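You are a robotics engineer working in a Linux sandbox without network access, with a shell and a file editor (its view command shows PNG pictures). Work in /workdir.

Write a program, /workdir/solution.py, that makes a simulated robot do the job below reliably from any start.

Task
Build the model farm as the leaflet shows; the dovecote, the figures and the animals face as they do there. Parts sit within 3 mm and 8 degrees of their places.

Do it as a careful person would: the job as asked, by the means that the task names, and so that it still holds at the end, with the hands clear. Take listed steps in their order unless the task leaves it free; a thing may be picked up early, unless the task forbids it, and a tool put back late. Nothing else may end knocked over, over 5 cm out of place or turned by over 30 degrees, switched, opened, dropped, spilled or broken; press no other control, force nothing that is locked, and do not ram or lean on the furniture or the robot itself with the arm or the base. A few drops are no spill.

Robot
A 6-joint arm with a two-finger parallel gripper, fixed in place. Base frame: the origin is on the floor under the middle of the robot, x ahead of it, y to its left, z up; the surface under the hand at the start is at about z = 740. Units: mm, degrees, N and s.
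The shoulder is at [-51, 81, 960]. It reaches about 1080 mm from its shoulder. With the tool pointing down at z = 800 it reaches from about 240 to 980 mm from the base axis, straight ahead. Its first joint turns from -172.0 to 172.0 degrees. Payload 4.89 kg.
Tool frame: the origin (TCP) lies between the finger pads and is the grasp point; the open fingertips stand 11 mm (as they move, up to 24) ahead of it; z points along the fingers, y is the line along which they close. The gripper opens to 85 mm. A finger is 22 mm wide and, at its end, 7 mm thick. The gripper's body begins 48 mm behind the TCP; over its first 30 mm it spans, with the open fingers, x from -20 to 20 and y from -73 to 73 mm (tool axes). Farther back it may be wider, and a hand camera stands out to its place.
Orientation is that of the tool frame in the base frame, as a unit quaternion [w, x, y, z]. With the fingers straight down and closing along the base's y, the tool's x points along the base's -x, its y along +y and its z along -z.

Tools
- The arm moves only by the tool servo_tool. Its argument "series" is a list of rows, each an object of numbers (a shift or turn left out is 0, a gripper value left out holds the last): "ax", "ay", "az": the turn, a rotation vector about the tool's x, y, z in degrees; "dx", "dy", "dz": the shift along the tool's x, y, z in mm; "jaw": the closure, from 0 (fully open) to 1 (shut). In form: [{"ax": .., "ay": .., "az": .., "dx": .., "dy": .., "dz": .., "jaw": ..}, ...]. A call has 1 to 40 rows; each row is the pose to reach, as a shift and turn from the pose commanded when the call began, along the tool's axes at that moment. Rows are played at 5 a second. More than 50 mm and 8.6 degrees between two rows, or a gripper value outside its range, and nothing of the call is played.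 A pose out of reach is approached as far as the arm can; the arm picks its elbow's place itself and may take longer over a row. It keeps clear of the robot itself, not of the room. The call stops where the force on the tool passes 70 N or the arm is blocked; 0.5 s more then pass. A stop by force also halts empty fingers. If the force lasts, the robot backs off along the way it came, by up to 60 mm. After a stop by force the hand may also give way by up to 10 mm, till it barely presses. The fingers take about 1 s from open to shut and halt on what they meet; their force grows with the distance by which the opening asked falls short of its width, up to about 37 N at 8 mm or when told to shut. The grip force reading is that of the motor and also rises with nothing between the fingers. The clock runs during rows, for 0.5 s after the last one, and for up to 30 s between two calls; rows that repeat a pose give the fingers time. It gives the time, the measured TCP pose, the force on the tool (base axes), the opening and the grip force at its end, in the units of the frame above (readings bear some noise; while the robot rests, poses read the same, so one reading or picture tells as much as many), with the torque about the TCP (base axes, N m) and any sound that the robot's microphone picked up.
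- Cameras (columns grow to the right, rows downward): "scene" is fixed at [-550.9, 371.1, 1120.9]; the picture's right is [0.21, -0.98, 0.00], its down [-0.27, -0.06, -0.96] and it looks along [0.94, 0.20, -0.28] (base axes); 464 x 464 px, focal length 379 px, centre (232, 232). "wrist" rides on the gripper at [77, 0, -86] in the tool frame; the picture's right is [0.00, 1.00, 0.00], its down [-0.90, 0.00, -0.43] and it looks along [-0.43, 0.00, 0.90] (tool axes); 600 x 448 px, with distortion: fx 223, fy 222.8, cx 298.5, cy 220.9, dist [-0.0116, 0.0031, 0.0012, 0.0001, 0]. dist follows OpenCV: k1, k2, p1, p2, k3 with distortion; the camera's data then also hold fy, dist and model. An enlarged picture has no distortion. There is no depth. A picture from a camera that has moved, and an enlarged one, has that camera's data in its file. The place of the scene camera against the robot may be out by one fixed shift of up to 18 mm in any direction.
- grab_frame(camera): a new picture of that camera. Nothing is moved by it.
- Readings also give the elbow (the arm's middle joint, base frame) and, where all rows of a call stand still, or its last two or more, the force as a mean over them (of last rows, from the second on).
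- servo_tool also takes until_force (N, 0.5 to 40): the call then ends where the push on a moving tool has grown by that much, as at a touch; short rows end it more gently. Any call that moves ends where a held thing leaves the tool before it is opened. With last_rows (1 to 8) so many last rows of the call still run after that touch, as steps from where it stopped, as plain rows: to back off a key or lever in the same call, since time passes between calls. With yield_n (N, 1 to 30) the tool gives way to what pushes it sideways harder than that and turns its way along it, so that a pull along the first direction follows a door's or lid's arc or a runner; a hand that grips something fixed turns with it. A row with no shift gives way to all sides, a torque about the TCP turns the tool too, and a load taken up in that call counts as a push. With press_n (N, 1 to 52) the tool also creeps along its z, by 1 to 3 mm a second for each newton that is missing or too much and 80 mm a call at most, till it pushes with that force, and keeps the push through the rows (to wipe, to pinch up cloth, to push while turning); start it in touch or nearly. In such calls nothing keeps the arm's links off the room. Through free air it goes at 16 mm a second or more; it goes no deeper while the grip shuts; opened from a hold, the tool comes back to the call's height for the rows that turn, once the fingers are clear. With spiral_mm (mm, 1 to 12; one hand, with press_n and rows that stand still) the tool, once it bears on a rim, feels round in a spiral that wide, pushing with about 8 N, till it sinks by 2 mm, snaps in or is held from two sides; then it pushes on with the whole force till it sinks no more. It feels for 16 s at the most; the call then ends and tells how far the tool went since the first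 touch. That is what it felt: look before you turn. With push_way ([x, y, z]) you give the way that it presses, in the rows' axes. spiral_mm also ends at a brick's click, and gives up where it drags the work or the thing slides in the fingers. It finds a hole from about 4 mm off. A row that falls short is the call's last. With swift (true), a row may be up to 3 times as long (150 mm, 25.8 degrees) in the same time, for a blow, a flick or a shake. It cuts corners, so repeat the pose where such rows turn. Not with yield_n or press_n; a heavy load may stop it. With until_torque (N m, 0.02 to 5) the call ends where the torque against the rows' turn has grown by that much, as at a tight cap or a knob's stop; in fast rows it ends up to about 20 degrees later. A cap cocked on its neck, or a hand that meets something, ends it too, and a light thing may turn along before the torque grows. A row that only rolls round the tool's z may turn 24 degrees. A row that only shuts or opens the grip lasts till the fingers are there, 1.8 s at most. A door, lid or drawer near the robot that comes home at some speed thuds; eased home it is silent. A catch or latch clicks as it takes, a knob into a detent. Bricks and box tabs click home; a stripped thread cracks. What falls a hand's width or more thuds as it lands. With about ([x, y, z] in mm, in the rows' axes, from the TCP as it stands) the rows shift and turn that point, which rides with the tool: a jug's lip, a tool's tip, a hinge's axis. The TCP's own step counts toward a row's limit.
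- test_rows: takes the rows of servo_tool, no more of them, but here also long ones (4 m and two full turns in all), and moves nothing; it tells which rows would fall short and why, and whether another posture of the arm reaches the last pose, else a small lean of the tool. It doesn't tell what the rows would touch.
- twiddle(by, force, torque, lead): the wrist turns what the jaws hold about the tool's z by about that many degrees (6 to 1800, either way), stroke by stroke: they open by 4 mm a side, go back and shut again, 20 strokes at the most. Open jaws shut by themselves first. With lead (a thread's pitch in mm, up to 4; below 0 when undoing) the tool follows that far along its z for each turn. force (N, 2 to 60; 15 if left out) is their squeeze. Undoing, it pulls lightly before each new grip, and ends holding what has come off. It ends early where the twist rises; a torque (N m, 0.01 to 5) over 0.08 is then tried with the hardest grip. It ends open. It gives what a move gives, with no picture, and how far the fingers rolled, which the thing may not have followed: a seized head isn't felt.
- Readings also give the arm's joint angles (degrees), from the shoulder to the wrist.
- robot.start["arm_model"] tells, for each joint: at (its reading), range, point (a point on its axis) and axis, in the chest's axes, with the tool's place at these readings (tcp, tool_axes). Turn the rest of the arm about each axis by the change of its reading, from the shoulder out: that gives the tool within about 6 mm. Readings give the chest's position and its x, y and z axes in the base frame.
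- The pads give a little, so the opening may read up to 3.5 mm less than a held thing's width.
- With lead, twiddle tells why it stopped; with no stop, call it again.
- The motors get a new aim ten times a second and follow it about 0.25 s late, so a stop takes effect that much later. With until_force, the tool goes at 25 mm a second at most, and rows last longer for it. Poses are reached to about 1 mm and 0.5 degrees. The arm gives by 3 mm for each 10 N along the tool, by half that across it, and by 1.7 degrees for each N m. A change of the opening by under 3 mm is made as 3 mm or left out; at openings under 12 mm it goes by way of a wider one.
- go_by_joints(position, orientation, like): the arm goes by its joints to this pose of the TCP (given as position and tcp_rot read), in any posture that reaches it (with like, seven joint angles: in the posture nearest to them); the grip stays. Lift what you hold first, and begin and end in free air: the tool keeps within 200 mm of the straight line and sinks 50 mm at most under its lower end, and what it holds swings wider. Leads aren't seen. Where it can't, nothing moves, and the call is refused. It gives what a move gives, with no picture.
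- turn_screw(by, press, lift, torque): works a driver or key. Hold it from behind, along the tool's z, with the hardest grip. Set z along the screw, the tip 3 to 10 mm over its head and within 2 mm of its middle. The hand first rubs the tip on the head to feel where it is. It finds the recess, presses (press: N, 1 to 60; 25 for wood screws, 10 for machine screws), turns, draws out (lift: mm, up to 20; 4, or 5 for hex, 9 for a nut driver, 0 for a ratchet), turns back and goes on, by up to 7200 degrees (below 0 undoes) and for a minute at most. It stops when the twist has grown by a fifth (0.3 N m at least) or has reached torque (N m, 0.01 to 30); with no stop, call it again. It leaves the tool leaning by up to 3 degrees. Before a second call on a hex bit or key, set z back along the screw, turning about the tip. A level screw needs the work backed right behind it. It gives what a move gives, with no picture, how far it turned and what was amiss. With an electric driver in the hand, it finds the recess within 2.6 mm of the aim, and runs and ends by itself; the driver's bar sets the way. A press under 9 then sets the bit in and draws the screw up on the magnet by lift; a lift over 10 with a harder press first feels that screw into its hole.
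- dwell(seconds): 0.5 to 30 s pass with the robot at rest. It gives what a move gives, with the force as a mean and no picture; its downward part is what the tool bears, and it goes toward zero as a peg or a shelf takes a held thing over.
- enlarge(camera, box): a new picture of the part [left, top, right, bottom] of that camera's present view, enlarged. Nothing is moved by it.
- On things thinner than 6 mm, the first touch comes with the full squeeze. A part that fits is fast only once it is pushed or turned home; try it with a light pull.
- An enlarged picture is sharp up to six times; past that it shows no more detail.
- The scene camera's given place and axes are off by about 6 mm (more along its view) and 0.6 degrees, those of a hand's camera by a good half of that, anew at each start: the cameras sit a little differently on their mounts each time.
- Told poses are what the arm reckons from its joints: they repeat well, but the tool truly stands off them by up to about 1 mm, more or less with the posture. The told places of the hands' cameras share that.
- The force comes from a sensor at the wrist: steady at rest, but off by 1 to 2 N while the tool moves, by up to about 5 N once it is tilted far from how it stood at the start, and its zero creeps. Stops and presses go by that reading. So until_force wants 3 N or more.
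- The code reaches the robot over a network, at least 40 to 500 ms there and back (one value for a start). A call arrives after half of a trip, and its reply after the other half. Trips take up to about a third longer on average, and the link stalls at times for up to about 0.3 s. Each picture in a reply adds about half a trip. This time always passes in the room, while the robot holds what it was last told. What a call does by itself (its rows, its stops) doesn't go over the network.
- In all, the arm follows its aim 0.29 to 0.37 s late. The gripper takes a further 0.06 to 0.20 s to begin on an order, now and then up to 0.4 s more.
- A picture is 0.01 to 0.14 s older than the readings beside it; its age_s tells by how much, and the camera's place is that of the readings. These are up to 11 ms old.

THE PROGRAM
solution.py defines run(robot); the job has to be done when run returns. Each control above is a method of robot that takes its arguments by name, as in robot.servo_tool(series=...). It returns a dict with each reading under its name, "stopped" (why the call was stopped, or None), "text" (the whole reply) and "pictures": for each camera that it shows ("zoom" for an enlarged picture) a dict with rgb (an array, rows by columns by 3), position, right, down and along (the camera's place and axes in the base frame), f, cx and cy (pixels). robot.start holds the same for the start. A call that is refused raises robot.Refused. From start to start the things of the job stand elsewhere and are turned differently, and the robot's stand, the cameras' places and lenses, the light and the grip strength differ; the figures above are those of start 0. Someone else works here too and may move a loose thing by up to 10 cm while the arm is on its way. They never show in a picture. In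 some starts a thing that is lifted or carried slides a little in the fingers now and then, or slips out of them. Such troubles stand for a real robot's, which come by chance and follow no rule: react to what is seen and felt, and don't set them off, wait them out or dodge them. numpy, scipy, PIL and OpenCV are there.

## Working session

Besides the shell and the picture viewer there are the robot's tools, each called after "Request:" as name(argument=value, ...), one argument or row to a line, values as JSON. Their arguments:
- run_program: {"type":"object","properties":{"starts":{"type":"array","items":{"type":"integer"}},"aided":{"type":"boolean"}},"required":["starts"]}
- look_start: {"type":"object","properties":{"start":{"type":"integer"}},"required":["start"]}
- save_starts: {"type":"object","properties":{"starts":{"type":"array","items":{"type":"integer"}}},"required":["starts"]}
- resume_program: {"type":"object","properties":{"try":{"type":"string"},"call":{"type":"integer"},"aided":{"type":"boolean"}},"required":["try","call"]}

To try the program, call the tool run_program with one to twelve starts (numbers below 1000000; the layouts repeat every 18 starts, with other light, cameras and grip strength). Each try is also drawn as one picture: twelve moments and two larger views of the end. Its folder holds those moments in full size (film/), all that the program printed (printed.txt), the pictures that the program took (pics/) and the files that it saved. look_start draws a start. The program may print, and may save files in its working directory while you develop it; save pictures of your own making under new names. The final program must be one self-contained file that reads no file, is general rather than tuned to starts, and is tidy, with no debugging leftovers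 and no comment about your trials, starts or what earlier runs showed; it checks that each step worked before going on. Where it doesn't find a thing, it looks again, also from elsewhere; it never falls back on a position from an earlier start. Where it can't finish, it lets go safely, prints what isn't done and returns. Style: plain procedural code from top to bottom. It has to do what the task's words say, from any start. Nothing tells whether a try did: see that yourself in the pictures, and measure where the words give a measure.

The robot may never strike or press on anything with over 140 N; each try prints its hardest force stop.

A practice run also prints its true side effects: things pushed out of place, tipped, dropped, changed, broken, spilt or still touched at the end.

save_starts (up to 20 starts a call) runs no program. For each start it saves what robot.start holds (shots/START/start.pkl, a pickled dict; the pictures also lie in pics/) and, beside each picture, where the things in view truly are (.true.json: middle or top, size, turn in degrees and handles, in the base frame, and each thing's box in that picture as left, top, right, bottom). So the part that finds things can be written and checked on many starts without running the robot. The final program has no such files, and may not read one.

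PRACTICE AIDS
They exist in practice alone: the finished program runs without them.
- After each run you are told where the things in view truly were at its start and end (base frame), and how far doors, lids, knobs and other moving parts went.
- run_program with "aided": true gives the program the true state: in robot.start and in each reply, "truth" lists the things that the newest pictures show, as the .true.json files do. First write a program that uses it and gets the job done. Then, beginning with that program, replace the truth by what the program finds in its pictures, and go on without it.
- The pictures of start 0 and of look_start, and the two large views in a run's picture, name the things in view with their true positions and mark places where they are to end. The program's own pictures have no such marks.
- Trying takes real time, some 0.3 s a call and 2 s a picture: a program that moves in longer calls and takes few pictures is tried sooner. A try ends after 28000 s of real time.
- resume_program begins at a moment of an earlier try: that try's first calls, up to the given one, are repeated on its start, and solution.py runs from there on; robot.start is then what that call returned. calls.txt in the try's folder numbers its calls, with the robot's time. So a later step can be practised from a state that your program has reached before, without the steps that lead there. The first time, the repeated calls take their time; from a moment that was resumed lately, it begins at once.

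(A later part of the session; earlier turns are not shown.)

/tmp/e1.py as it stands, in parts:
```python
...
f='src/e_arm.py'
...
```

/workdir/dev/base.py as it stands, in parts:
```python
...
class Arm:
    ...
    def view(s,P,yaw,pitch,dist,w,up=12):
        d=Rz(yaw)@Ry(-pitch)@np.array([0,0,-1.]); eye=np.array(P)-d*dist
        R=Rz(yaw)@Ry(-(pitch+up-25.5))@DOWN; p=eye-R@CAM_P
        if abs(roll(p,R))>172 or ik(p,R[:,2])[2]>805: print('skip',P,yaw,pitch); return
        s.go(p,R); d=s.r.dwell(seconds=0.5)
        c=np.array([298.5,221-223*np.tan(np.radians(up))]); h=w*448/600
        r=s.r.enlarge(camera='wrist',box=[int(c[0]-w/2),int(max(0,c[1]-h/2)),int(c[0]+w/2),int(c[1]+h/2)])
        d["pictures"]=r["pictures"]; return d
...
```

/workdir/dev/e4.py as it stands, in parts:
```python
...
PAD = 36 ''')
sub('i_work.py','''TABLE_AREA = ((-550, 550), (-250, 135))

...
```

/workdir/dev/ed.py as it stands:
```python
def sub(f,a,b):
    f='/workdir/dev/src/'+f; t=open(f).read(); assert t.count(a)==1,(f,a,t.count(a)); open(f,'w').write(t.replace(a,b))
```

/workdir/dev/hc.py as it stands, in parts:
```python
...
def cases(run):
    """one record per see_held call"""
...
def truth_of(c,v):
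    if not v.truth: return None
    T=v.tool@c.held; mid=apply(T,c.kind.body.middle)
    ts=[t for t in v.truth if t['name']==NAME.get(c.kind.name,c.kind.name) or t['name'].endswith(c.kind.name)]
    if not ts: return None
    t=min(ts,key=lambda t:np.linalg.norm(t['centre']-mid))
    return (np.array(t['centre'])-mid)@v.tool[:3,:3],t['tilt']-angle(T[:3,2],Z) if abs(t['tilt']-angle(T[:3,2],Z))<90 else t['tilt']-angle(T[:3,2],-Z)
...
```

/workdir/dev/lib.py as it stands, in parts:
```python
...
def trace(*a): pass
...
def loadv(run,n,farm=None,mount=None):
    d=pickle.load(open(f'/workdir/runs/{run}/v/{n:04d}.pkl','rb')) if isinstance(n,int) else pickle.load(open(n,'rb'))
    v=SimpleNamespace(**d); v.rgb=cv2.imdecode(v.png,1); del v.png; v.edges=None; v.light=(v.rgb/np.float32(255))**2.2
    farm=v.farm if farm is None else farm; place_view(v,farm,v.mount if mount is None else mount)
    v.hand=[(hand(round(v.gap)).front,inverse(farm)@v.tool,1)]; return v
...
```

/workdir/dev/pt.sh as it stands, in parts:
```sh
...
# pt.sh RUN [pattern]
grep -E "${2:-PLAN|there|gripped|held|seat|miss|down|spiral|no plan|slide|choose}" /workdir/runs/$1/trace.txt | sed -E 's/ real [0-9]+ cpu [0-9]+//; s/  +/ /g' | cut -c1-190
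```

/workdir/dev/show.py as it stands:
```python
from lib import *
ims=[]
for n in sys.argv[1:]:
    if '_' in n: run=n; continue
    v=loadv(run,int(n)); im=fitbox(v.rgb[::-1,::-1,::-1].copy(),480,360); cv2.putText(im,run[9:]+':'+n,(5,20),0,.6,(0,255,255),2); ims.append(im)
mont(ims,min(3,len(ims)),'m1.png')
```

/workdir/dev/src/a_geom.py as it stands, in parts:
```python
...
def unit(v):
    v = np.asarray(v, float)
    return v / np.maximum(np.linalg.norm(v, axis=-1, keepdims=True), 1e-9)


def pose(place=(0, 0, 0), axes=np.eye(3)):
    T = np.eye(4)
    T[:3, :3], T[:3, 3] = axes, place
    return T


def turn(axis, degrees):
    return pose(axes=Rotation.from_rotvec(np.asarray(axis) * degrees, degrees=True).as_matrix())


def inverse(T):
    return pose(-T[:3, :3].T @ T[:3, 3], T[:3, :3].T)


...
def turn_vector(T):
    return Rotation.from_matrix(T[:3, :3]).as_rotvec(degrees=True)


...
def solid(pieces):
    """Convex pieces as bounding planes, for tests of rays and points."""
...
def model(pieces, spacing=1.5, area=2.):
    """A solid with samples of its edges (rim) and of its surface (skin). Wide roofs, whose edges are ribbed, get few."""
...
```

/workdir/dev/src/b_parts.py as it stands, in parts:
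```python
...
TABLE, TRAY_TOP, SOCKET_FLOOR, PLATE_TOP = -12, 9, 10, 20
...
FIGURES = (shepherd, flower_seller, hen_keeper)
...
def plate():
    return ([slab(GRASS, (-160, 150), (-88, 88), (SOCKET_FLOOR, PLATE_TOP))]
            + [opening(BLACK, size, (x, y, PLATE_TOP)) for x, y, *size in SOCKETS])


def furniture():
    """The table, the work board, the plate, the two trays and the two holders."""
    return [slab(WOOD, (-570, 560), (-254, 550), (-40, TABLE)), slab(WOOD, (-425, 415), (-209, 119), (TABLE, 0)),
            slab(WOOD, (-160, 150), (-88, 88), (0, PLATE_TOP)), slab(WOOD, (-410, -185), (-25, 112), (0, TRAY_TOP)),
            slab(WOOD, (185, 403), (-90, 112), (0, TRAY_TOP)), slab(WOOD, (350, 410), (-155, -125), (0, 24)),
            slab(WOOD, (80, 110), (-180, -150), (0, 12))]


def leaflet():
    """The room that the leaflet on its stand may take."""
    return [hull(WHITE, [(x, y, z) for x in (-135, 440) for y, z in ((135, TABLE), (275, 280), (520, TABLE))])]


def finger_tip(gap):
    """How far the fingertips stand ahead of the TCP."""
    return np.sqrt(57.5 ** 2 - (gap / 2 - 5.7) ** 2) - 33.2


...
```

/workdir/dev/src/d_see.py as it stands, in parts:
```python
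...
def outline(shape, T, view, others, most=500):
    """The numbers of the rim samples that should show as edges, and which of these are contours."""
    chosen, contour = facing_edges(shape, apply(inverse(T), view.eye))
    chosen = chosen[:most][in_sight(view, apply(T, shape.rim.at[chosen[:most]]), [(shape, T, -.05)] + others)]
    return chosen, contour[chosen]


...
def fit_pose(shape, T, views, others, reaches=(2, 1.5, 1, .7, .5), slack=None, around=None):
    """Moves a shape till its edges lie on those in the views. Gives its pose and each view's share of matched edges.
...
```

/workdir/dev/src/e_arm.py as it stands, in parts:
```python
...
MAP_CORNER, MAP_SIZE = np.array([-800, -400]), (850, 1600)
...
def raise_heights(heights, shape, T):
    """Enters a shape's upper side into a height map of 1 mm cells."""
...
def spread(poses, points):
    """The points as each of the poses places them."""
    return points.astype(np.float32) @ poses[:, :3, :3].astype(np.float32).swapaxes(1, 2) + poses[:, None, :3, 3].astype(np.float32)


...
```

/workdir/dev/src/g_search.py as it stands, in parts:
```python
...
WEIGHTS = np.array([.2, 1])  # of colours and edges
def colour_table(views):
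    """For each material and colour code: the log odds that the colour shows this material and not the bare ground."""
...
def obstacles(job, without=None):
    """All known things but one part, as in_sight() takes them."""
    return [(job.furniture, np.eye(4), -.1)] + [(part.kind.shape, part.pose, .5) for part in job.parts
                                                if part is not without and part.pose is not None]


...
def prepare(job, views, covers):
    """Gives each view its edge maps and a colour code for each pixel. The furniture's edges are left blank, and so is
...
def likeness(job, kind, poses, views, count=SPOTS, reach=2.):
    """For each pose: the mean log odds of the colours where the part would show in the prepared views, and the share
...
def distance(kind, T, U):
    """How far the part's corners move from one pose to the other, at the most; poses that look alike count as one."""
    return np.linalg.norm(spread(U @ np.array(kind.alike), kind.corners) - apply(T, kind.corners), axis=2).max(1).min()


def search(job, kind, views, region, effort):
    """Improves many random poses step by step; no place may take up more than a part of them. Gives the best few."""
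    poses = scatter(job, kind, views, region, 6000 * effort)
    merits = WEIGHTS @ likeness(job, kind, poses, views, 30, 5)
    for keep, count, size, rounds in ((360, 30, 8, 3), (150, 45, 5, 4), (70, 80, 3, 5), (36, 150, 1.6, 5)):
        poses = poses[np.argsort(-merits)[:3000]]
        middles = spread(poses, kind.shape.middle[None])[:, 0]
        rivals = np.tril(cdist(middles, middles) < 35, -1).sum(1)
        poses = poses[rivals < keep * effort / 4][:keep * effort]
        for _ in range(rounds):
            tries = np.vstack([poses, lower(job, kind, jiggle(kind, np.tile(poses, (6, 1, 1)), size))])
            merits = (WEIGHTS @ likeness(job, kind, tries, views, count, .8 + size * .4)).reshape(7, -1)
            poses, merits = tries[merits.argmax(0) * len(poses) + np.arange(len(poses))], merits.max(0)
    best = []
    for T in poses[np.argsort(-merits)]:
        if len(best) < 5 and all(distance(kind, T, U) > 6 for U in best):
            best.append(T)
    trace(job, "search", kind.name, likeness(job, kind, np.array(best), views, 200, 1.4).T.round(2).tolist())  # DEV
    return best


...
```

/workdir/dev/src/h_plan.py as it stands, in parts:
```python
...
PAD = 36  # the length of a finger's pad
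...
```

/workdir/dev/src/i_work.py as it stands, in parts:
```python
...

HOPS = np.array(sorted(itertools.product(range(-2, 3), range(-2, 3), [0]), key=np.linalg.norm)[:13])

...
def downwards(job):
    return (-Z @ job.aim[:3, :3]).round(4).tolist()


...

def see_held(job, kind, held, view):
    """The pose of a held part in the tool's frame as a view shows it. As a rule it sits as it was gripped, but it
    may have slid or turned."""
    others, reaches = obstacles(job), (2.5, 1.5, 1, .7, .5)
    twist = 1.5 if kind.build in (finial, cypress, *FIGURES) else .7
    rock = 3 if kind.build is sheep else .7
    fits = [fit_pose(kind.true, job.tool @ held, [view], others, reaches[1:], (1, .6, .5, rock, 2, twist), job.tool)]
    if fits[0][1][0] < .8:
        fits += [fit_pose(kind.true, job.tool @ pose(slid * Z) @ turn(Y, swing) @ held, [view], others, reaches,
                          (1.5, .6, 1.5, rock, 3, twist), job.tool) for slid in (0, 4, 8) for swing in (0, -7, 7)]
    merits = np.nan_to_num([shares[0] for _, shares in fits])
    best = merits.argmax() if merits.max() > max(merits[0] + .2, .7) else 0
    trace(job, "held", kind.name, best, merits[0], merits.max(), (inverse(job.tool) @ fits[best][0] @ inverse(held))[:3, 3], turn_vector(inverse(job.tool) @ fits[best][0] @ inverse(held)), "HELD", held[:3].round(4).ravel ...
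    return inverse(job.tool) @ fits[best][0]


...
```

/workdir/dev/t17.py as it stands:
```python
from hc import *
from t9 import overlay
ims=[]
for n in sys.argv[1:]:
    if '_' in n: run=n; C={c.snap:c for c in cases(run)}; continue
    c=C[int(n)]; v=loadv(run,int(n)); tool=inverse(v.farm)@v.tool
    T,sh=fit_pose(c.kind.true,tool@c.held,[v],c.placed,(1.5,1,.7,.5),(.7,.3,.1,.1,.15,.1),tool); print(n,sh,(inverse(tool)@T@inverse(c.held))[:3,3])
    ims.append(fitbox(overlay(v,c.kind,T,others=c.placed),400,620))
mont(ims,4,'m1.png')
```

```bash
cd /workdir/dev; grep -E "PLAN shep|held shep|there shep|gripped shep|snap" /workdir/runs/023_start1813/trace.txt | grep -B1 -E "shep" | sed -E 's/ real [0-9]+ cpu [0-9]+//; s/  +/ /g; s/HELD.*//' | grep -v '^--' | paste -sd' ' | sed -E 's/ snap/\nsnap/g' | cut -c1-330; cat t9.py | head -30
```

```text
snap 317 [727s] PLAN shepherd True 3.8 19 16 [-1.41 -4.33 43.89] y [-0.95 0.31 0. ] z [ 0.08 0.25 -0.97] from [209.99 -19.76 0.91] to [-127. -58. 10.] 
snap 319 [734s] there shepherd 0.93 [-0.61 -0.19 -0. ] [-0. -0. -0.43] [741s] gripped shepherd True 19 19.1 
snap 325 [748s] held shepherd 4 0.57 0.95 [1.01 0.05 4.5 ] [-0.03 1.76 0.14]  
snap 327 [750s] held shepherd 0 0.95 0.95 [0.03 0.1 0.01] [-0.07 -0.19 0.07]  
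snap 335 [765s] held shepherd 0 0.85 0.85 [-0.1 0.22 -0.03] [-0.26 0.12 0.21]  
snap 337 [768s] held shepherd 0 0.85 0.85 [-0.15 0.03 -0.02] [-0.04 -0.17 0.01]  
snap 345 [799s] held shepherd 0 0.79 0.79 [ 0.26 -0.16 0.03] [ 0.15 0.85 -0.28]  
snap 347 [802s] held shepherd 0 0.82 0.82 [-0.08 0.03 -0.02] [-0.04 -0.05 -0.05]  
snap 390 [890s] held shepherd 0 0.75 0.78 [ 0.33 -0.15 0.05] [ 0.12 0.95 -0.13]  
snap 392 [893s] held shepherd 0 0.81 0.81 [-0. 0.18 -0.02] [-0.22 0.28 0.09]  
snap 432 [975s] held shepherd 0 0.82 0.82 [ 0.17 0.16 -0. ] [-0.14 0.85 0.03]  [985s] PLAN shepherd True 3.4 19 16 [ 0. 0. 51.17] y [-0.95 -0.31 -0. ] z [ 0. -0. -1.] from [ 0.19 -140.22 0. ] to [-127. -58. 10.] 
snap 438 [989s] there shepherd 0.71 [-0.47 -0.28 -0. ] [-0. 0.01 -0.55] [997s] gripped shepherd True 19 19.1 
snap 444 [1002s] held shepherd 0 0.85 0.85 [-0.1 -0.07 -0.02] [ 0.13 -0.11 0.11]  
snap 446 [1004s] held shepherd 0 0.8 0.83 [-0.08 0.18 -0. ] [-0.18 -0.33 0.14]  
snap 454 [1019s] held shepherd 0 0.8 0.88 [-0.39 -0.06 -0.05] [ 0.09 -1.51 0.08]  
snap 456 [1021s] held shepherd 0 0.79 0.89 [0.02 0.01 0. ] [-0.01 -0.03 0.11]  
snap 464 [1053s] held shepherd 0 0.78 0.86 [-0.37 0.03 -0.05] [ 0.01 -1.22 -0.02]  
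snap 466 [1056s] held shepherd 0 0.78 0.91 [-0.1 0.05 -0.01] [-0.02 -0.36 -0.12]  
snap 509 [1141s] held shepherd 0 0.87 0.87 [-0.47 -0.07 -0.06] [ 0.14 -1.59 0.03]  
snap 511 [1144s] held shepherd 0 0.76 0.92 [-0.05 0.07 -0.01] [ 0.02 -0.06 -0.02]  
snap 551 [1224s] held shepherd 0 0.84 0.84 [-0.47 -0.03 -0.07] [ 0.09 -1.31 -0.01]  [1234s] PLAN shepherd True 4.64 14 16 [ 0.01 0. 73.29] y [-1. -0. -0.] z [ 0. -0. -1.] from [ -0.24 -140.28 0. ] to [-127. -58. 10.] 
snap 557 [1237s] there shepherd 0.68 [0.32 0.38 0. ] [-0. 0. -0.41] [1244s] gripped shepherd True 14 14.1 
snap 563 [1250s] held shepherd 0 0.79 0.94 [0.2 0.06 0.01] [-0.08 1.06 -0.11]  
snap 565 [1252s] held shepherd 0 0.78 0.83 [-0.05 0.12 -0.02] [-0.17 0.08 -0.04]  
snap 573 [1268s] held shepherd 0 0.79 0.91 [0.23 0.16 0.02] [-0.22 1.25 -0.01]  
snap 575 [1270s] held shepherd 0 0.84 0.84 [-0.09 -0.04 -0.02] [ 0.07 -0.11 -0.13]  
snap 583 [1302s] held shepherd 0 0.75 0.95 [-0. 0.19 -0.01] [-0.29 0.04 0.17]  
snap 585 [1304s] held shepherd 3 0.67 0.94 [ 0.03 -0.22 0.09] [ 0.32 6.84 -0.46]  
snap 591 [1317s] there shepherd 0.81 [-0.42 0.88 0.15] [-0.05 -0.07 -0.38]
from lib import *
import re

def cases(run):
    snap=None; out=[]
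    for l in open(f'/workdir/runs/{run}/trace.txt'):
        if l.startswith('  snap'): snap=int(l.split()[1])
        m=re.search(r'PLAN (.*) (True|False) (.*)',l)
        if m:
            n=[float(x) for x in re.findall(r'-?\d+\.?\d*',m[3])]; y=unit(n[6:9]); z=unit(np.array(n[9:12])-y*(y@n[9:12])); grip=pose(n[3:6],np.c_[np.cross(y,z),y,z]); k=K[m[1]]; first=True
        if '] held' in l: out.append((k,inverse(grip),snap,first)); first=False
    return out
def overlay(v,k,T,shape=None,others=[]):
    shape=shape or k.true
    im=cv2.resize(v.rgb[...,::-1],None,fx=2,fy=2,interpolation=cv2.INTER_CUBIC).copy(); im=(255*(im/255.)**.7).astype(np.uint8)
    ch,c=outline(shape,T,v,v.hand+others); px,nm,sc=edge_frames(v,apply(T,shape.rim.at[ch]),shape.rim.way[ch]@T[:3,:3].T); off,con=find_edges(v,px,nm,max(1.5,1*sc.mean()))
    for p,n,o,cc,s in zip(px,nm,off,con,sc):
        q=(p+.5)*2-.5; r=(p+n*o+.5)*2-.5; col=(0,255,0) if abs(o)<max(1,.45*s) and cc>.03 else (0,0,255)
        cv2.circle(im,tuple(q.round().astype(int)),2,col,-1); cv2.line(im,tuple(q.round().astype(int)),tuple(r.round().astype(int)),col,1)
    a=np.maximum(px.min(0)*2-60,0).astype(int); b=(px.max(0)*2+60).astype(int)
    return im[a[1]:b[1],a[0]:b[0]][::-1,::-1].copy()
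if __name__=='__main__':
    ims=[]
    for n in sys.argv[1:]:
        if '_' in n: run=n; C={c[2]:c for c in cases(run)}; continue
        k,held,_,_=C[int(n)]; v=loadv(run,int(n)); tool=inverse(v.farm)@v.tool
        T,sh=fit_pose(k.true,tool@held,[v],[],(1.5,1,.7,.5),(.7,.3,.1,.1,.15,.1),tool); print(n,sh,(inverse(tool)@T@inverse(held))[:3,3],v.mount)
        ims.append(fitbox(overlay(v,k,T),480,700))
    mont(ims,4,'m1.png')
```

```bash
cd /workdir/dev; python show.py 023_start1813 327 337 438 446 557 565
```

```text
(no output)
```

View /workdir/dev/m1.png

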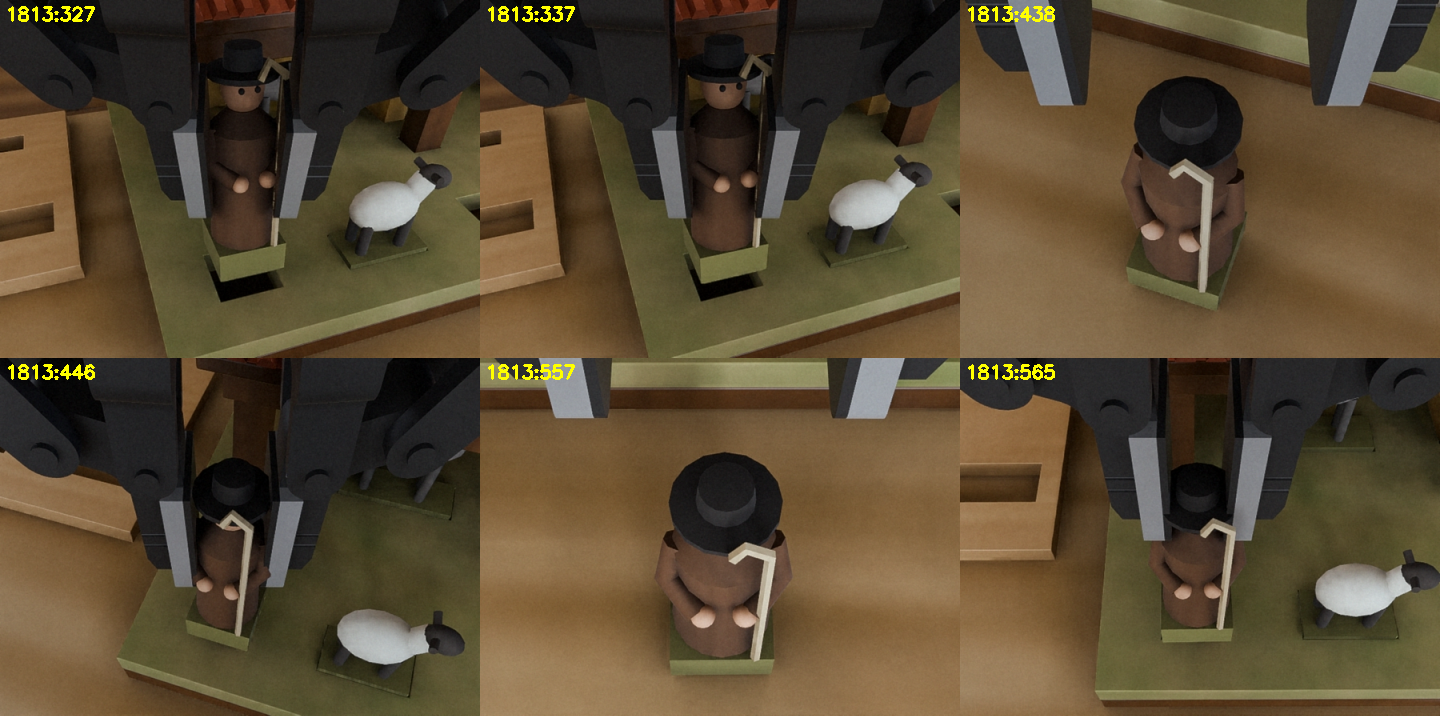

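```bash
cd /workdir/dev; cp -r src src_023; cat ed.py; cat src/f_plate.py | sed -n 95,132p; python - <<'E'
from ed import sub
sub('i_work.py','''def see_held(job, kind, held, view):
    """The pose of a held part in the tool's frame as a view shows it. As a rule it sits as it was gripped, but it
    may have slid or turned."""
    others, reaches = obstacles(job), (2.5, 1.5, 1, .7, .5)
    twist = 1.5 if kind.build in (finial, cypress, *FIGURES) else .7
    rock = 3 if kind.build is sheep else .7
    fits = [fit_pose(kind.true, job.tool @ held, [view], others, reaches[1:], (1, .6, .5, rock, 2, twist), job.tool)]
    if fits[0][1][0] < .8:
        fits += [fit_pose(kind.true, job.tool @ pose(slid * Z) @ turn(Y, swing) @ held, [view], others, reaches,
                          (1.5, .6, 1.5, rock, 3, twist), job.tool) for slid in (0, 4, 8) for swing in (0, -7, 7)]
    merits = np.nan_to_num([shares[0] for _, shares in fits])
    best = merits.argmax() if merits.max() > max(merits[0] + .2, .7) else 0
    trace(job, "held", kind.name, best, merits[0], merits.max(), (inverse(job.tool) @ fits[best][0] @ inverse(held))[:3, 3], turn_vector(inverse(job.tool) @ fits[best][0] @ inverse(held)), "HELD", held[:3].round(4).ravel().tolist())  # DEV
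    return inverse(job.tool) @ fits[best][0]
''','''def fit_held(job, kind, held, view, give=1.):
    """Fits a held part's pose in the tool's frame to a view. Gives the share of matched edges and the pose."""
    twist = 1.5 if kind.build in (finial, cypress, *FIGURES) else .7
    rock = 3 if kind.build is sheep else .7
    T, shares = fit_pose(kind.true, job.tool @ held, [view], obstacles(job), (1.5 * give, 1.5, 1, .7, .5),
                         (give, .6, .5 * give ** 2, rock, 2 * give, twist), job.tool)
    return np.nan_to_num(shares[0]), inverse(job.tool) @ T


def far_slips(job, kind, held, view):
    """Of the poses to which a part may have slid and swung between the pads, the few that suit a view best."""
    shifts = np.array([pose((x, 0, z)) for x in range(-24, 25, 3) for z in range(-9, 58, 3)])
    poses = np.vstack([shifts @ turn(Y, swing) @ held for swing in range(-48, 49, 6)])
    prepare(job, [view], [])
    return distinct(kind, poses, WEIGHTS @ likeness(job, kind, job.tool @ poses, [view], 80, 3))


def see_held(job, kind, held, view, shifts):
    """How a part sits in the hand, as a view shows it: the share of matched edges and the pose. As a rule it sits as
    it was gripped, but it may have swung and slid by one of the shifts, or much farther."""
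    fits = [fit_held(job, kind, held, view)]
    if fits[0][0] < .8:
        guesses = [pose(shift) @ turn(Y, swing) @ held for shift in shifts for swing in (0, -7, 7)]
        fits += [fit_held(job, kind, guess, view, 1.6) for guess in guesses + far_slips(job, kind, held, view)]
    merits = np.array([share for share, _ in fits])
    best = merits.argmax() if merits.max() > max(merits[0] + .2, .7) else 0
    job.fits = fits  # DEV
    trace(job, "held", kind.name, best, merits[0], merits.max(), (fits[best][1] @ inverse(held))[:3, 3], turn_vector(fits[best][1] @ inverse(held)), "HELD", held[:3].round(4).ravel().tolist())  # DEV
    return fits[best]


def sinking(job):
    """The way in which a part slides between the pads, in the tool's frame."""
    return unit(np.multiply(downwards(job), (1, 0, 1)))
''')
sub('g_search.py','''    best = []
    for T in poses[np.argsort(-merits)]:
        if len(best) < 5 and all(distance(kind, T, U) > 6 for U in best):
            best.append(T)
    trace(job, "search", kind.name, likeness(job, kind, np.array(best), views, 200, 1.4).T.round(2).tolist())  # DEV
    return best
''','''    return distinct(kind, poses, merits)
''')
sub('g_search.py','''def search(job''','''def distinct(kind, poses, merits):
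    """The five best poses that differ from each other."""
    best = []
    for T in poses[np.argsort(-merits)[:300]]:
        if len(best) < 5 and all(distance(kind, T, U) > 6 for U in best):
            best.append(T)
    return best


def search(job''')
E
cat > t24.py <<'E'
# see_held on recorded first looks, against the truth
import os; os.environ['OMP_NUM_THREADS']=os.environ['OPENBLAS_NUM_THREADS']='1'
from hc import *
import lib
cv2.setNumThreads(1)
def heldjob(run):
    fs=sorted(glob.glob(f'/workdir/runs/{run}/v/*.pkl')); last=loadv(run,fs[20]); vs=[loadv(run,f,last.farm,last.mount) for f in fs[:6]]
    job=SimpleNamespace(farm=last.farm,ground=np.full(MAP_SIZE,TABLE,np.float32),furniture=solid(furniture()),leaflet=solid(leaflet()))
    raise_heights(job.ground,solid(furniture()+leaflet()),np.eye(4)); job.colours=colour_table(vs)
    rim=model([(WOOD,p) for _,p in furniture()+plate()[1:]],1.5,1e5).rim.at; job.seams=rim[(rim[:,2]>-13)&(rim[:,1]<200)]
    return job
def setup(job,c):
    v=loadv(c.run,c.snap); job.tool=job.aim=inverse(v.farm)@v.tool
    job.parts=[SimpleNamespace(kind=SimpleNamespace(shape=s),pose=T) for s,T,_ in c.placed]; return v
def dsc(T,H):
    D=T@inverse(H); return f"[{D[0,3]:.0f},{D[2,3]:.0f},{turn_vector(D)[1]:.0f}d]"
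if __name__=='__main__':
  for run in sys.argv[1:]:
    job=heldjob(run); out=[]; t0=time.time(); n=0
    for c in cases(run):
        if not c.first: continue
        v=setup(job,c); s,T=see_held(job,c.kind,c.held,v,[sinking(job)*k for k in (0,4,8)]); t=truth_of(c,v)
        m=np.array([f[0] for f in job.fits])
        if len(m)>1:
            n+=1; a=m[1:10].argmax()+1; b=m[10:].argmax()+10
            out.append(f"{c.kind.name}#{c.snap} {m[0]:.2f} near {m[a]:.2f}{dsc(job.fits[a][1],c.held)} far {m[b]:.2f}{dsc(job.fits[b][1],c.held)} -> {dsc(T,c.held)}"+('' if t is None else f" true[{t[0][0]:.0f},{t[0][2]:.0f}]t{t[1]:.0f}"))
    print(run,f'{time.time()-t0:.0f}s'); print('  '+'\n  '.join(out))
E
python t24.py 023_start1812 023_start1807 023_start1813 022_start1807 022_start1809 022_start1806 023_start1811
```

```text
def sub(f,a,b):
    f='/workdir/dev/src/'+f; t=open(f).read(); assert t.count(a)==1,(f,a,t.count(a)); open(f,'w').write(t.replace(a,b))


def solve_mount(job, views, fingers):
    """Solves for the plate's pose and the hand camera's true place. Tells whether all the edges agree."""
    rough, guess = job.farm, np.zeros(13)

    def misses(x):
        rows = [edge_misses(place_view(view, rough @ nudge(x), x[6:]), *edges, Z) for view, edges in zip(views, rims)]
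        return np.concatenate(rows + [edge_misses(place_view(fingers, fingers.tool, x[6:]), *stripes, X),
                                      x[6:] / (40, 40, 60, 4, 4, 4, 3)])

    for reach, close in ((9, 0), (8, 0), (5, 0), (3, 0), (1.5, 2.5), (1.2, 1.5), (1, 1)):
        rims = [bright_edges(place_view(view, rough @ nudge(guess), guess[6:]), *socket_rims(view), reach) for view in views]
        stripes = bright_edges(place_view(fingers, fingers.tool, guess[6:]), *stripe_borders(), close)
        fit = least_squares(misses, guess, loss="cauchy", f_scale=max(reach, close) / 4)
        guess = fit.x
    set_farm(job, rough @ nudge(guess[:6] * (1, 1, 1, 0, 0, 1)))
    job.mount = guess[6:]
    for view in views:
        place_view(view, job.farm, job.mount)
    trace(job, "calibrated", guess, len(fit.fun), len(stripes[0]), np.median(np.abs(fit.fun)))  # DEV
    return sum(len(edges[0]) for edges in rims) > 250 and np.median(np.abs(fit.fun)) < .3


def calibrate(job):
    """Pictures the plate from several sides, and the fingers; from that, sets up the farm's frame, the camera and
    the colours. Tells whether it worked."""
    views = [find_plate(job)]
    if views[0] is None:
        return False
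    fingers = snap(job, apply(job.tool, cube((0, 0, finger_tip(85) - 19), (13, 54, 23))))
    map_heights(job)
    for azimuth, slant, side in ((-135, 35, 180), (-90, 40, -90), (-45, 35, 0), (45, 25, 60), (0, 0, -60)):
        views += look(job, PLATE_TOP * Z, (150, 85, 0), azimuth, slant, 290, side)
    if not solve_mount(job, views, fingers):
        return False
    job.colours = colour_table(views)
    return True
023_start1812 2s
  long wall#101 0.07 near 0.09[-0,0,-7d] far 0.97[18,2,37d] -> [18,2,37d] true[23,-0]t38
  barn roof#187 0.73 near 0.75[0,-0,0d] far 0.75[0,-0,0d] -> [0,-0,0d] true[1,0]t-0
  well#212 0.71 near 0.95[-1,3,0d] far 0.86[0,1,-1d] -> [-1,3,0d] true[-1,2]t2
  dovecote loft#280 0.59 near 0.58[-0,-0,-1d] far 1.00[-0,30,-1d] -> [-0,30,-1d] true[0,29]t3
023_start1807 2s
  short wall#86 0.69 near 0.87[5,4,-2d] far 0.91[3,6,-0d] -> [3,6,-0d] true[6,6]t1
  barn roof#333 0.56 near 0.66[1,0,0d] far 0.66[1,0,0d] -> [0,0,-0d] true[1,1]t-0
  cypress#442 0.72 near 0.87[-2,8,-0d] far 0.98[-18,57,-6d] -> [-18,57,-6d] true[1,6]t-0
  cypress#598 0.75 near 0.94[-1,4,7d] far 0.88[-12,42,-6d] -> [-0,-0,-0d] true[-0,2]t-0
  cypress#622 0.72 near 0.77[0,4,-2d] far 0.76[-5,48,-23d] -> [-0,-0,-0d] true[1,1]t1
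023_start1813 2s
  barn roof#175 0.79 near 0.82[0,-0,-0d] far 0.82[0,-0,-0d] -> [0,0,0d] true[1,-0]t-0
  shepherd#325 0.48 near 0.96[2,4,1d] far 0.77[-15,39,-0d] -> [2,4,1d]
  shepherd#563 0.79 near 0.94[-0,4,6d] far 0.90[-24,51,0d] -> [0,0,1d]
022_start1807 2s
  beam#225 0.72 near 0.94[-1,1,0d] far 0.93[-2,3,-1d] -> [-1,1,0d] true[-1,2]t-0
  barn roof#240 0.70 near 0.75[1,5,-1d] far 0.82[-0,6,-0d] -> [0,0,-1d] true[-1,8]t-0
  barn roof#362 0.62 near 0.71[0,0,-1d] far 0.67[1,3,-1d] -> [0,0,-0d] true[1,2]t-0
  hen keeper#641 0.78 near 0.81[-0,0,-0d] far 0.69[-9,12,5d] -> [-0,0,-0d]
022_start1809 3s
  short wall#86 0.64 near 0.77[1,1,3d] far 0.98[-1,5,1d] -> [-1,5,1d] true[-0,5]t1
  barn roof#347 0.68 near 0.67[0,1,-0d] far 0.67[0,1,-0d] -> [0,0,-1d] true[1,1]t1
  finial#459 0.69 near 0.82[1,0,-6d] far 0.63[-6,45,-36d] -> [-0,-0,-0d] true[-1,0]t5
  cypress#475 0.72 near 0.93[-2,8,-0d] far 0.87[-15,54,-6d] -> [-2,8,-0d] true[-1,-0]t1
  sheep#507 0.78 near 0.84[-1,4,-2d] far 0.70[-18,33,-12d] -> [-0,-0,-1d]
022_start1806 2s
  barn roof#305 0.63 near 0.71[-1,3,0d] far 0.62[1,1,-1d] -> [-0,-0,-0d] true[0,-0]t-0
  canopy#350 0.80 near 0.98[3,1,-3d] far 0.54[-24,-9,-48d] -> [1,0,1d] true[2,1]t1
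  finial#406 0.65 near 0.79[-1,4,-1d] far 0.87[6,30,-48d] -> [6,30,-48d] true[-0,-1]t4
  cypress#437 0.74 near 0.82[1,4,-2d] far 0.52[14,18,-25d] -> [-0,0,-0d] true[0,3]t-0
023_start1811 2s
  barn roof#204 0.60 near 0.66[1,0,-0d] far 0.66[1,0,-0d] -> [0,0,-0d] true[1,-1]t-0
  cypress#325 0.44 near 0.65[-1,4,1d] far 0.65[-21,30,6d] -> [0,0,0d] true[-1,-1]t1
  cypress#364 0.71 near 0.73[0,0,0d] far 0.66[6,45,-30d] -> [0,0,0d] true[1,-1]t1
  sheep#380 0.50 near 0.76[1,0,-5d] far 0.57[-16,27,-1d] -> [1,0,-5d]
```

```bash
cd /workdir/dev; python t17.py 022_start1809 475 347 023_start1811 325 204 023_start1807 598 022_start1806 305 023_start1811 380 364 >/dev/null
```

```text
(no output)
```

View /workdir/dev/m1.png

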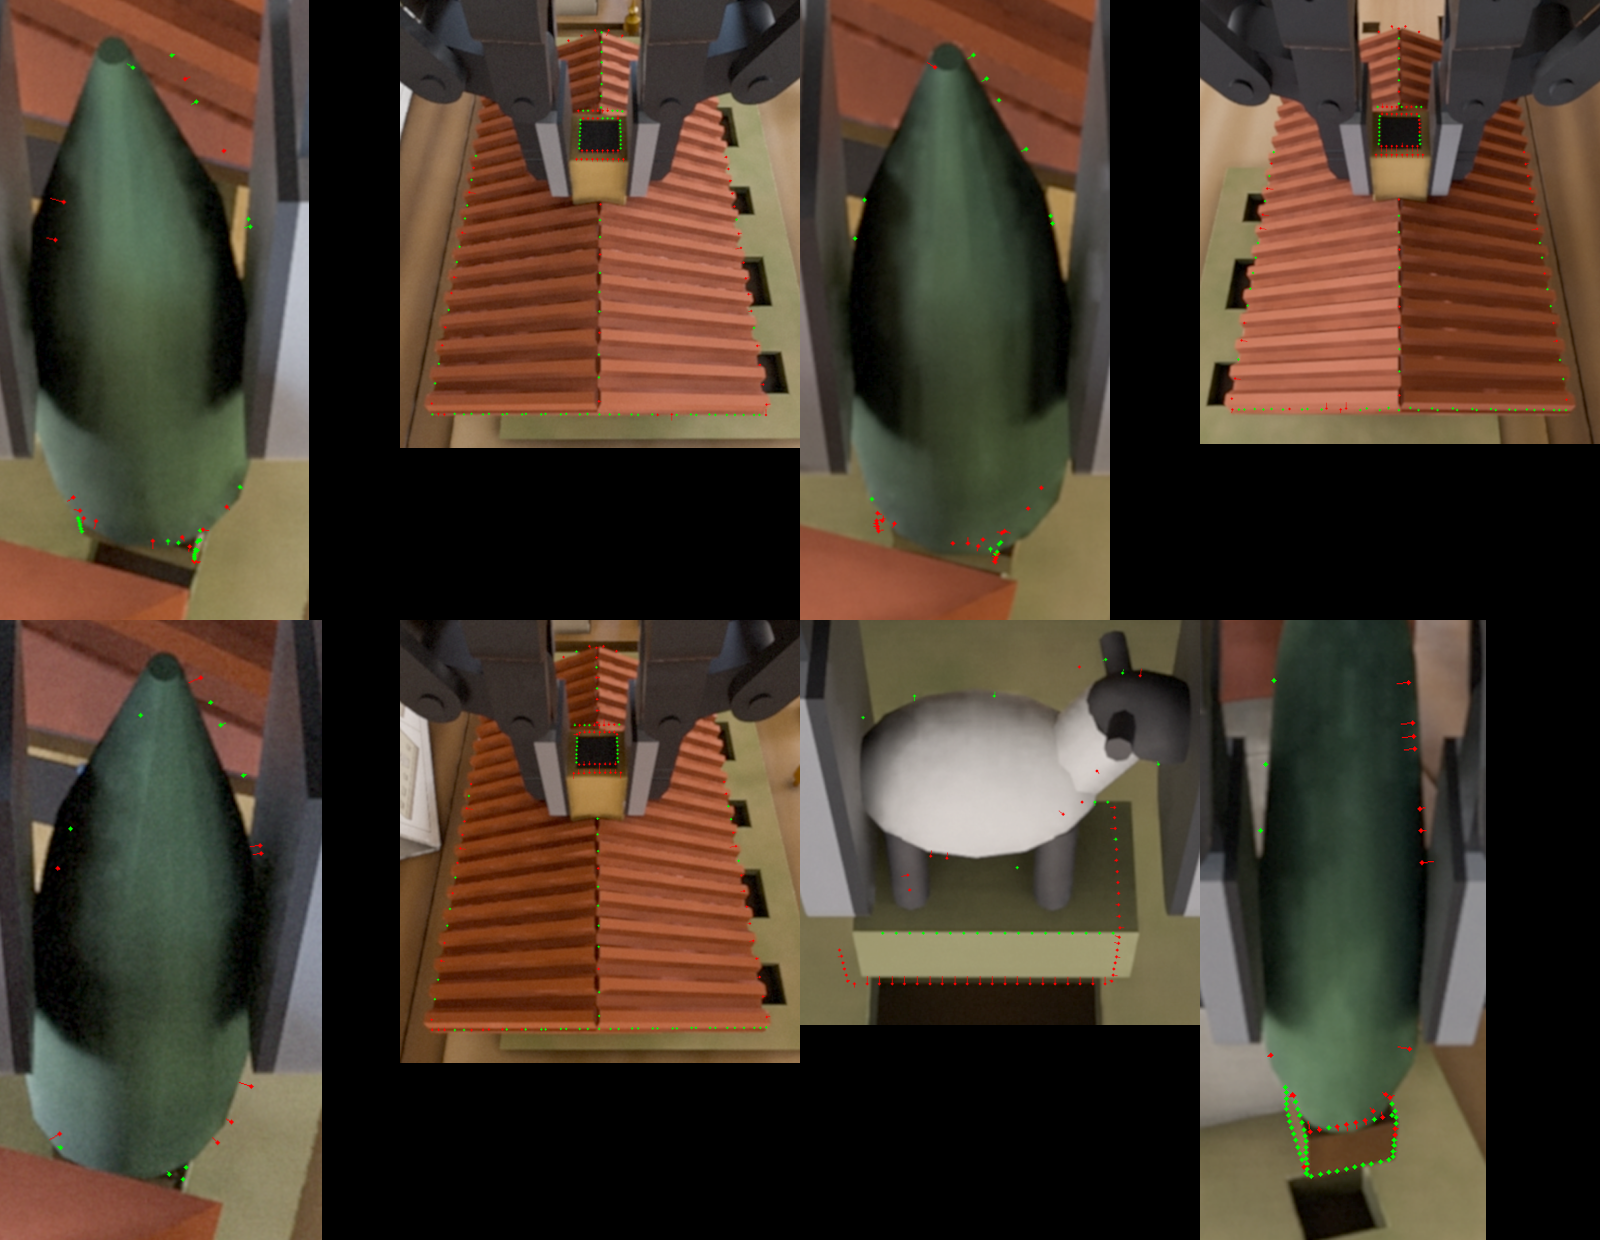

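```bash
cd /workdir/dev; python - <<'E'
from ed import sub
sub('i_work.py','''    """Fits a held part's pose in the tool's frame to a view. Gives the share of matched edges and the pose."""
    twist = 1.5 if kind.build in (finial, cypress, *FIGURES) else .7
    rock = 3 if kind.build is sheep else .7
    T, shares = fit_pose(kind.true, job.tool @ held, [view], obstacles(job), (1.5 * give, 1.5, 1, .7, .5),
                         (give, .6, .5 * give ** 2, rock, 2 * give, twist), job.tool)
    return np.nan_to_num(shares[0]), inverse(job.tool) @ T
''','''    """Fits a held part's pose in the tool's frame to a view. Gives a merit and the pose. The merit is the share of
    matched edges; where few edges show, it stays near the middle."""
    twist = 1.5 if kind.build in (finial, cypress, *FIGURES) else .7
    rock = 3 if kind.build is sheep else .7
    T, shares = fit_pose(kind.true, job.tool @ held, [view], obstacles(job), (1.5 * give, 1.5, 1, .7, .5),
                         (give, .6, .5 * give ** 2, rock, 2 * give, twist), job.tool)
    count = len(outline(kind.true, T, view, obstacles(job) + view.hand)[0])
    return (np.nan_to_num(shares[0]) * count + .6 * 20) / (count + 20), inverse(job.tool) @ T
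''')
sub('i_work.py','''    prepare(job, [view], [])
    return distinct(''','''    x, y, z = spread(poses, kind.body.skin.at[:600]).T
    padded = (np.abs(x) < 11) & (np.abs(z - finger_tip(job.gap) + PAD / 2) < PAD / 2)
    poses = poses[np.abs(np.where(padded, y, -99).max(0) - np.where(padded, y, 99).min(0) - job.gap) < 3]
    prepare(job, [view], [])
    return distinct(''')
sub('i_work.py','''    """How a part sits in the hand, as a view shows it: the share of matched edges and the pose. As a rule it sits as
    it was gripped, but it may have swung and slid by one of the shifts, or much farther."""''','''    """How a part sits in the hand, as a view shows it: a merit and the pose. As a rule it sits as it was gripped, but
    it may have swung and slid by one of the shifts, or much farther."""''')
sub('i_work.py','''    merits = np.array([share for share, _ in fits])
    best = merits.argmax() if merits.max() > max(merits[0] + .2, .7) else 0
''','''    merits = np.array([merit - .1 * (distance(kind, held, T) > FAR) for merit, T in fits])
    best = merits.argmax() if merits.max() > max(merits[0] + .16, .68) else 0
''')
sub('i_work.py','''HOPS = np.array(''','''FAR = 16  # a part that has moved farther than this in the fingers is put down and gripped anew
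HOPS = np.array(''')
E
sed -i 's/b=m\[10:\].argmax()+10/b=m[10:].argmax()+10 if len(m)>10 else 0/; s/if len(m)>1:/if len(m)>1 and (m.max()>m[0]+.1 or m[0]<.55 or (t is not None and np.abs(t[0]).max()>3.5)):/' t24.py
python t24.py $(ls ../runs | grep -E '^02[123]')
```

```text
Traceback (most recent call last):
  File "/workdir/dev/t24.py", line 22, in <module>
    v=setup(job,c); s,T=see_held(job,c.kind,c.held,v,[sinking(job)*k for k in (0,4,8)]); t=truth_of(c,v)
                        ~~~~~~~~^^^^^^^^^^^^^^^^^^^^^^^^^^^^^^^^^^^^^^^^^^^^^^^^^^^^^^^
  File "/workdir/dev/src/i_work.py", line 209, in see_held
    fits += [fit_held(job, kind, guess, view, 1.6) for guess in guesses + far_slips(job, kind, held, view)]
                                                                          ~~~~~~~~~^^^^^^^^^^^^^^^^^^^^^^^
  File "/workdir/dev/src/i_work.py", line 197, in far_slips
    padded = (np.abs(x) < 11) & (np.abs(z - finger_tip(job.gap) + PAD / 2) < PAD / 2)
                                                       ^^^^^^^
AttributeError: 'types.SimpleNamespace' object has no attribute 'gap'
```

```bash
cd /workdir/dev; sed -i 's/job.tool=job.aim=inverse(v.farm)@v.tool/job.tool=job.aim=inverse(v.farm)@v.tool; job.gap=v.gap/' t24.py
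python t24.py $(ls ../runs | grep -E '^02[123]') | grep -v '^ *$' | grep -v -E '^0.*s$'
```

```text
  sheep#348 0.52 near 0.56[-0,4,-7d] far 0.66[-10,15,-1d] -> [-1,-0,-2d]
  barn roof#176 0.62 near 0.76[-0,0,-2d] far 0.70[-2,3,-0d] -> [-0,-0,-0d] true[-1,2]t-0
  canopy#235 0.59 near 0.86[-2,3,6d] far 0.91[0,3,-0d] -> [0,3,-0d] true[1,2]t2
  cypress#296 0.54 near 0.71[-1,4,1d] far 0.72[3,-6,1d] -> [3,-6,1d] true[-1,-1]t1
  cypress#338 0.59 near 0.74[-1,4,1d] far 0.79[0,3,1d] -> [0,3,1d] true[1,-0]t1
  canopy#235 0.75 near 0.92[-2,4,-0d] far 0.89[-3,6,-1d] -> [-2,4,-0d] true[-1,3]t2
  canopy#350 0.78 near 0.94[3,1,-3d] far 0.71[3,9,-47d] -> [3,1,-3d] true[2,1]t1
  finial#406 0.64 near 0.74[-1,4,-1d] far 0.79[24,-6,-41d] -> [0,0,0d] true[-0,-1]t4
  donkey#159 0.79 near 0.91[0,0,2d] far 0.85[-0,0,6d] -> [0,0,0d] true[2,2]t3
  beam#225 0.71 near 0.91[-1,1,0d] far 0.90[-2,3,-1d] -> [-1,1,0d] true[-1,2]t-0
  barn roof#240 0.68 near 0.73[1,5,-1d] far 0.80[-0,6,-0d] -> [0,0,-1d] true[-1,8]t-0
  dovecote roof#439 0.80 near 0.92[-0,3,-0d] far 0.91[-0,3,-0d] -> [1,0,0d] true[1,5]t-0
  finial#278 0.69 near 0.79[-1,4,-1d] far 0.80[24,-0,-41d] -> [0,0,0d] true[1,-1]t2
  sheep#350 0.59 near 0.75[0,4,-6d] far 0.74[3,3,-18d] -> [-0,-0,-1d]
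  short wall#86 0.64 near 0.75[1,1,3d] far 0.95[-1,5,1d] -> [-1,5,1d] true[-0,5]t1
  cypress#475 0.67 near 0.80[-2,8,-0d] far 0.81[-3,6,0d] -> [0,0,0d] true[-1,-0]t1
  cypress#283 0.65 near 0.77[-1,4,-7d] far 0.70[0,9,-6d] -> [0,0,-0d] true[-1,0]t1
  short wall#86 0.68 near 0.84[5,4,-2d] far 0.88[3,6,-0d] -> [3,6,-0d] true[6,6]t1
  beam#317 0.79 near 0.93[0,3,-2d] far 0.77[-8,-0,5d] -> [-1,0,1d] true[1,1]t-0
  finial#426 0.76 near 0.89[1,0,1d] far 0.82[11,-6,5d] -> [0,0,1d] true[1,2]t1
  cypress#442 0.67 near 0.74[-2,8,-0d] far 0.70[-6,12,1d] -> [0,0,0d] true[1,6]t-0
  short wall#85 0.80 near 0.91[-0,-1,0d] far 0.94[0,-2,0d] -> [-0,-0,-1d] true[0,-2]t-0
  cypress#325 0.50 near 0.63[-1,4,1d] far 0.63[9,-9,-5d] -> [0,0,0d] true[-1,-1]t1
  sheep#380 0.52 near 0.73[1,0,-5d] far 0.68[-6,18,-18d] -> [1,0,-5d]
  long wall#101 0.12 near 0.19[-0,0,-7d] far 0.94[18,2,37d] -> [18,2,37d] true[23,-0]t38
  well#212 0.70 near 0.92[-1,3,0d] far 0.83[0,1,-1d] -> [-1,3,0d] true[-1,2]t2
  dovecote loft#280 0.59 near 0.59[-0,-0,-1d] far 0.97[-0,30,-1d] -> [-0,30,-1d] true[0,29]t3
  finial#265 0.77 near 0.81[-0,4,-7d] far 0.88[18,9,-48d] -> [-0,-0,-1d] true[-1,-1]t3
  shepherd#325 0.51 near 0.89[2,4,1d] far 0.67[-9,24,-47d] -> [2,4,1d]
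  shepherd#563 0.76 near 0.87[-0,4,6d] far 0.86[9,3,-1d] -> [0,0,1d]
```

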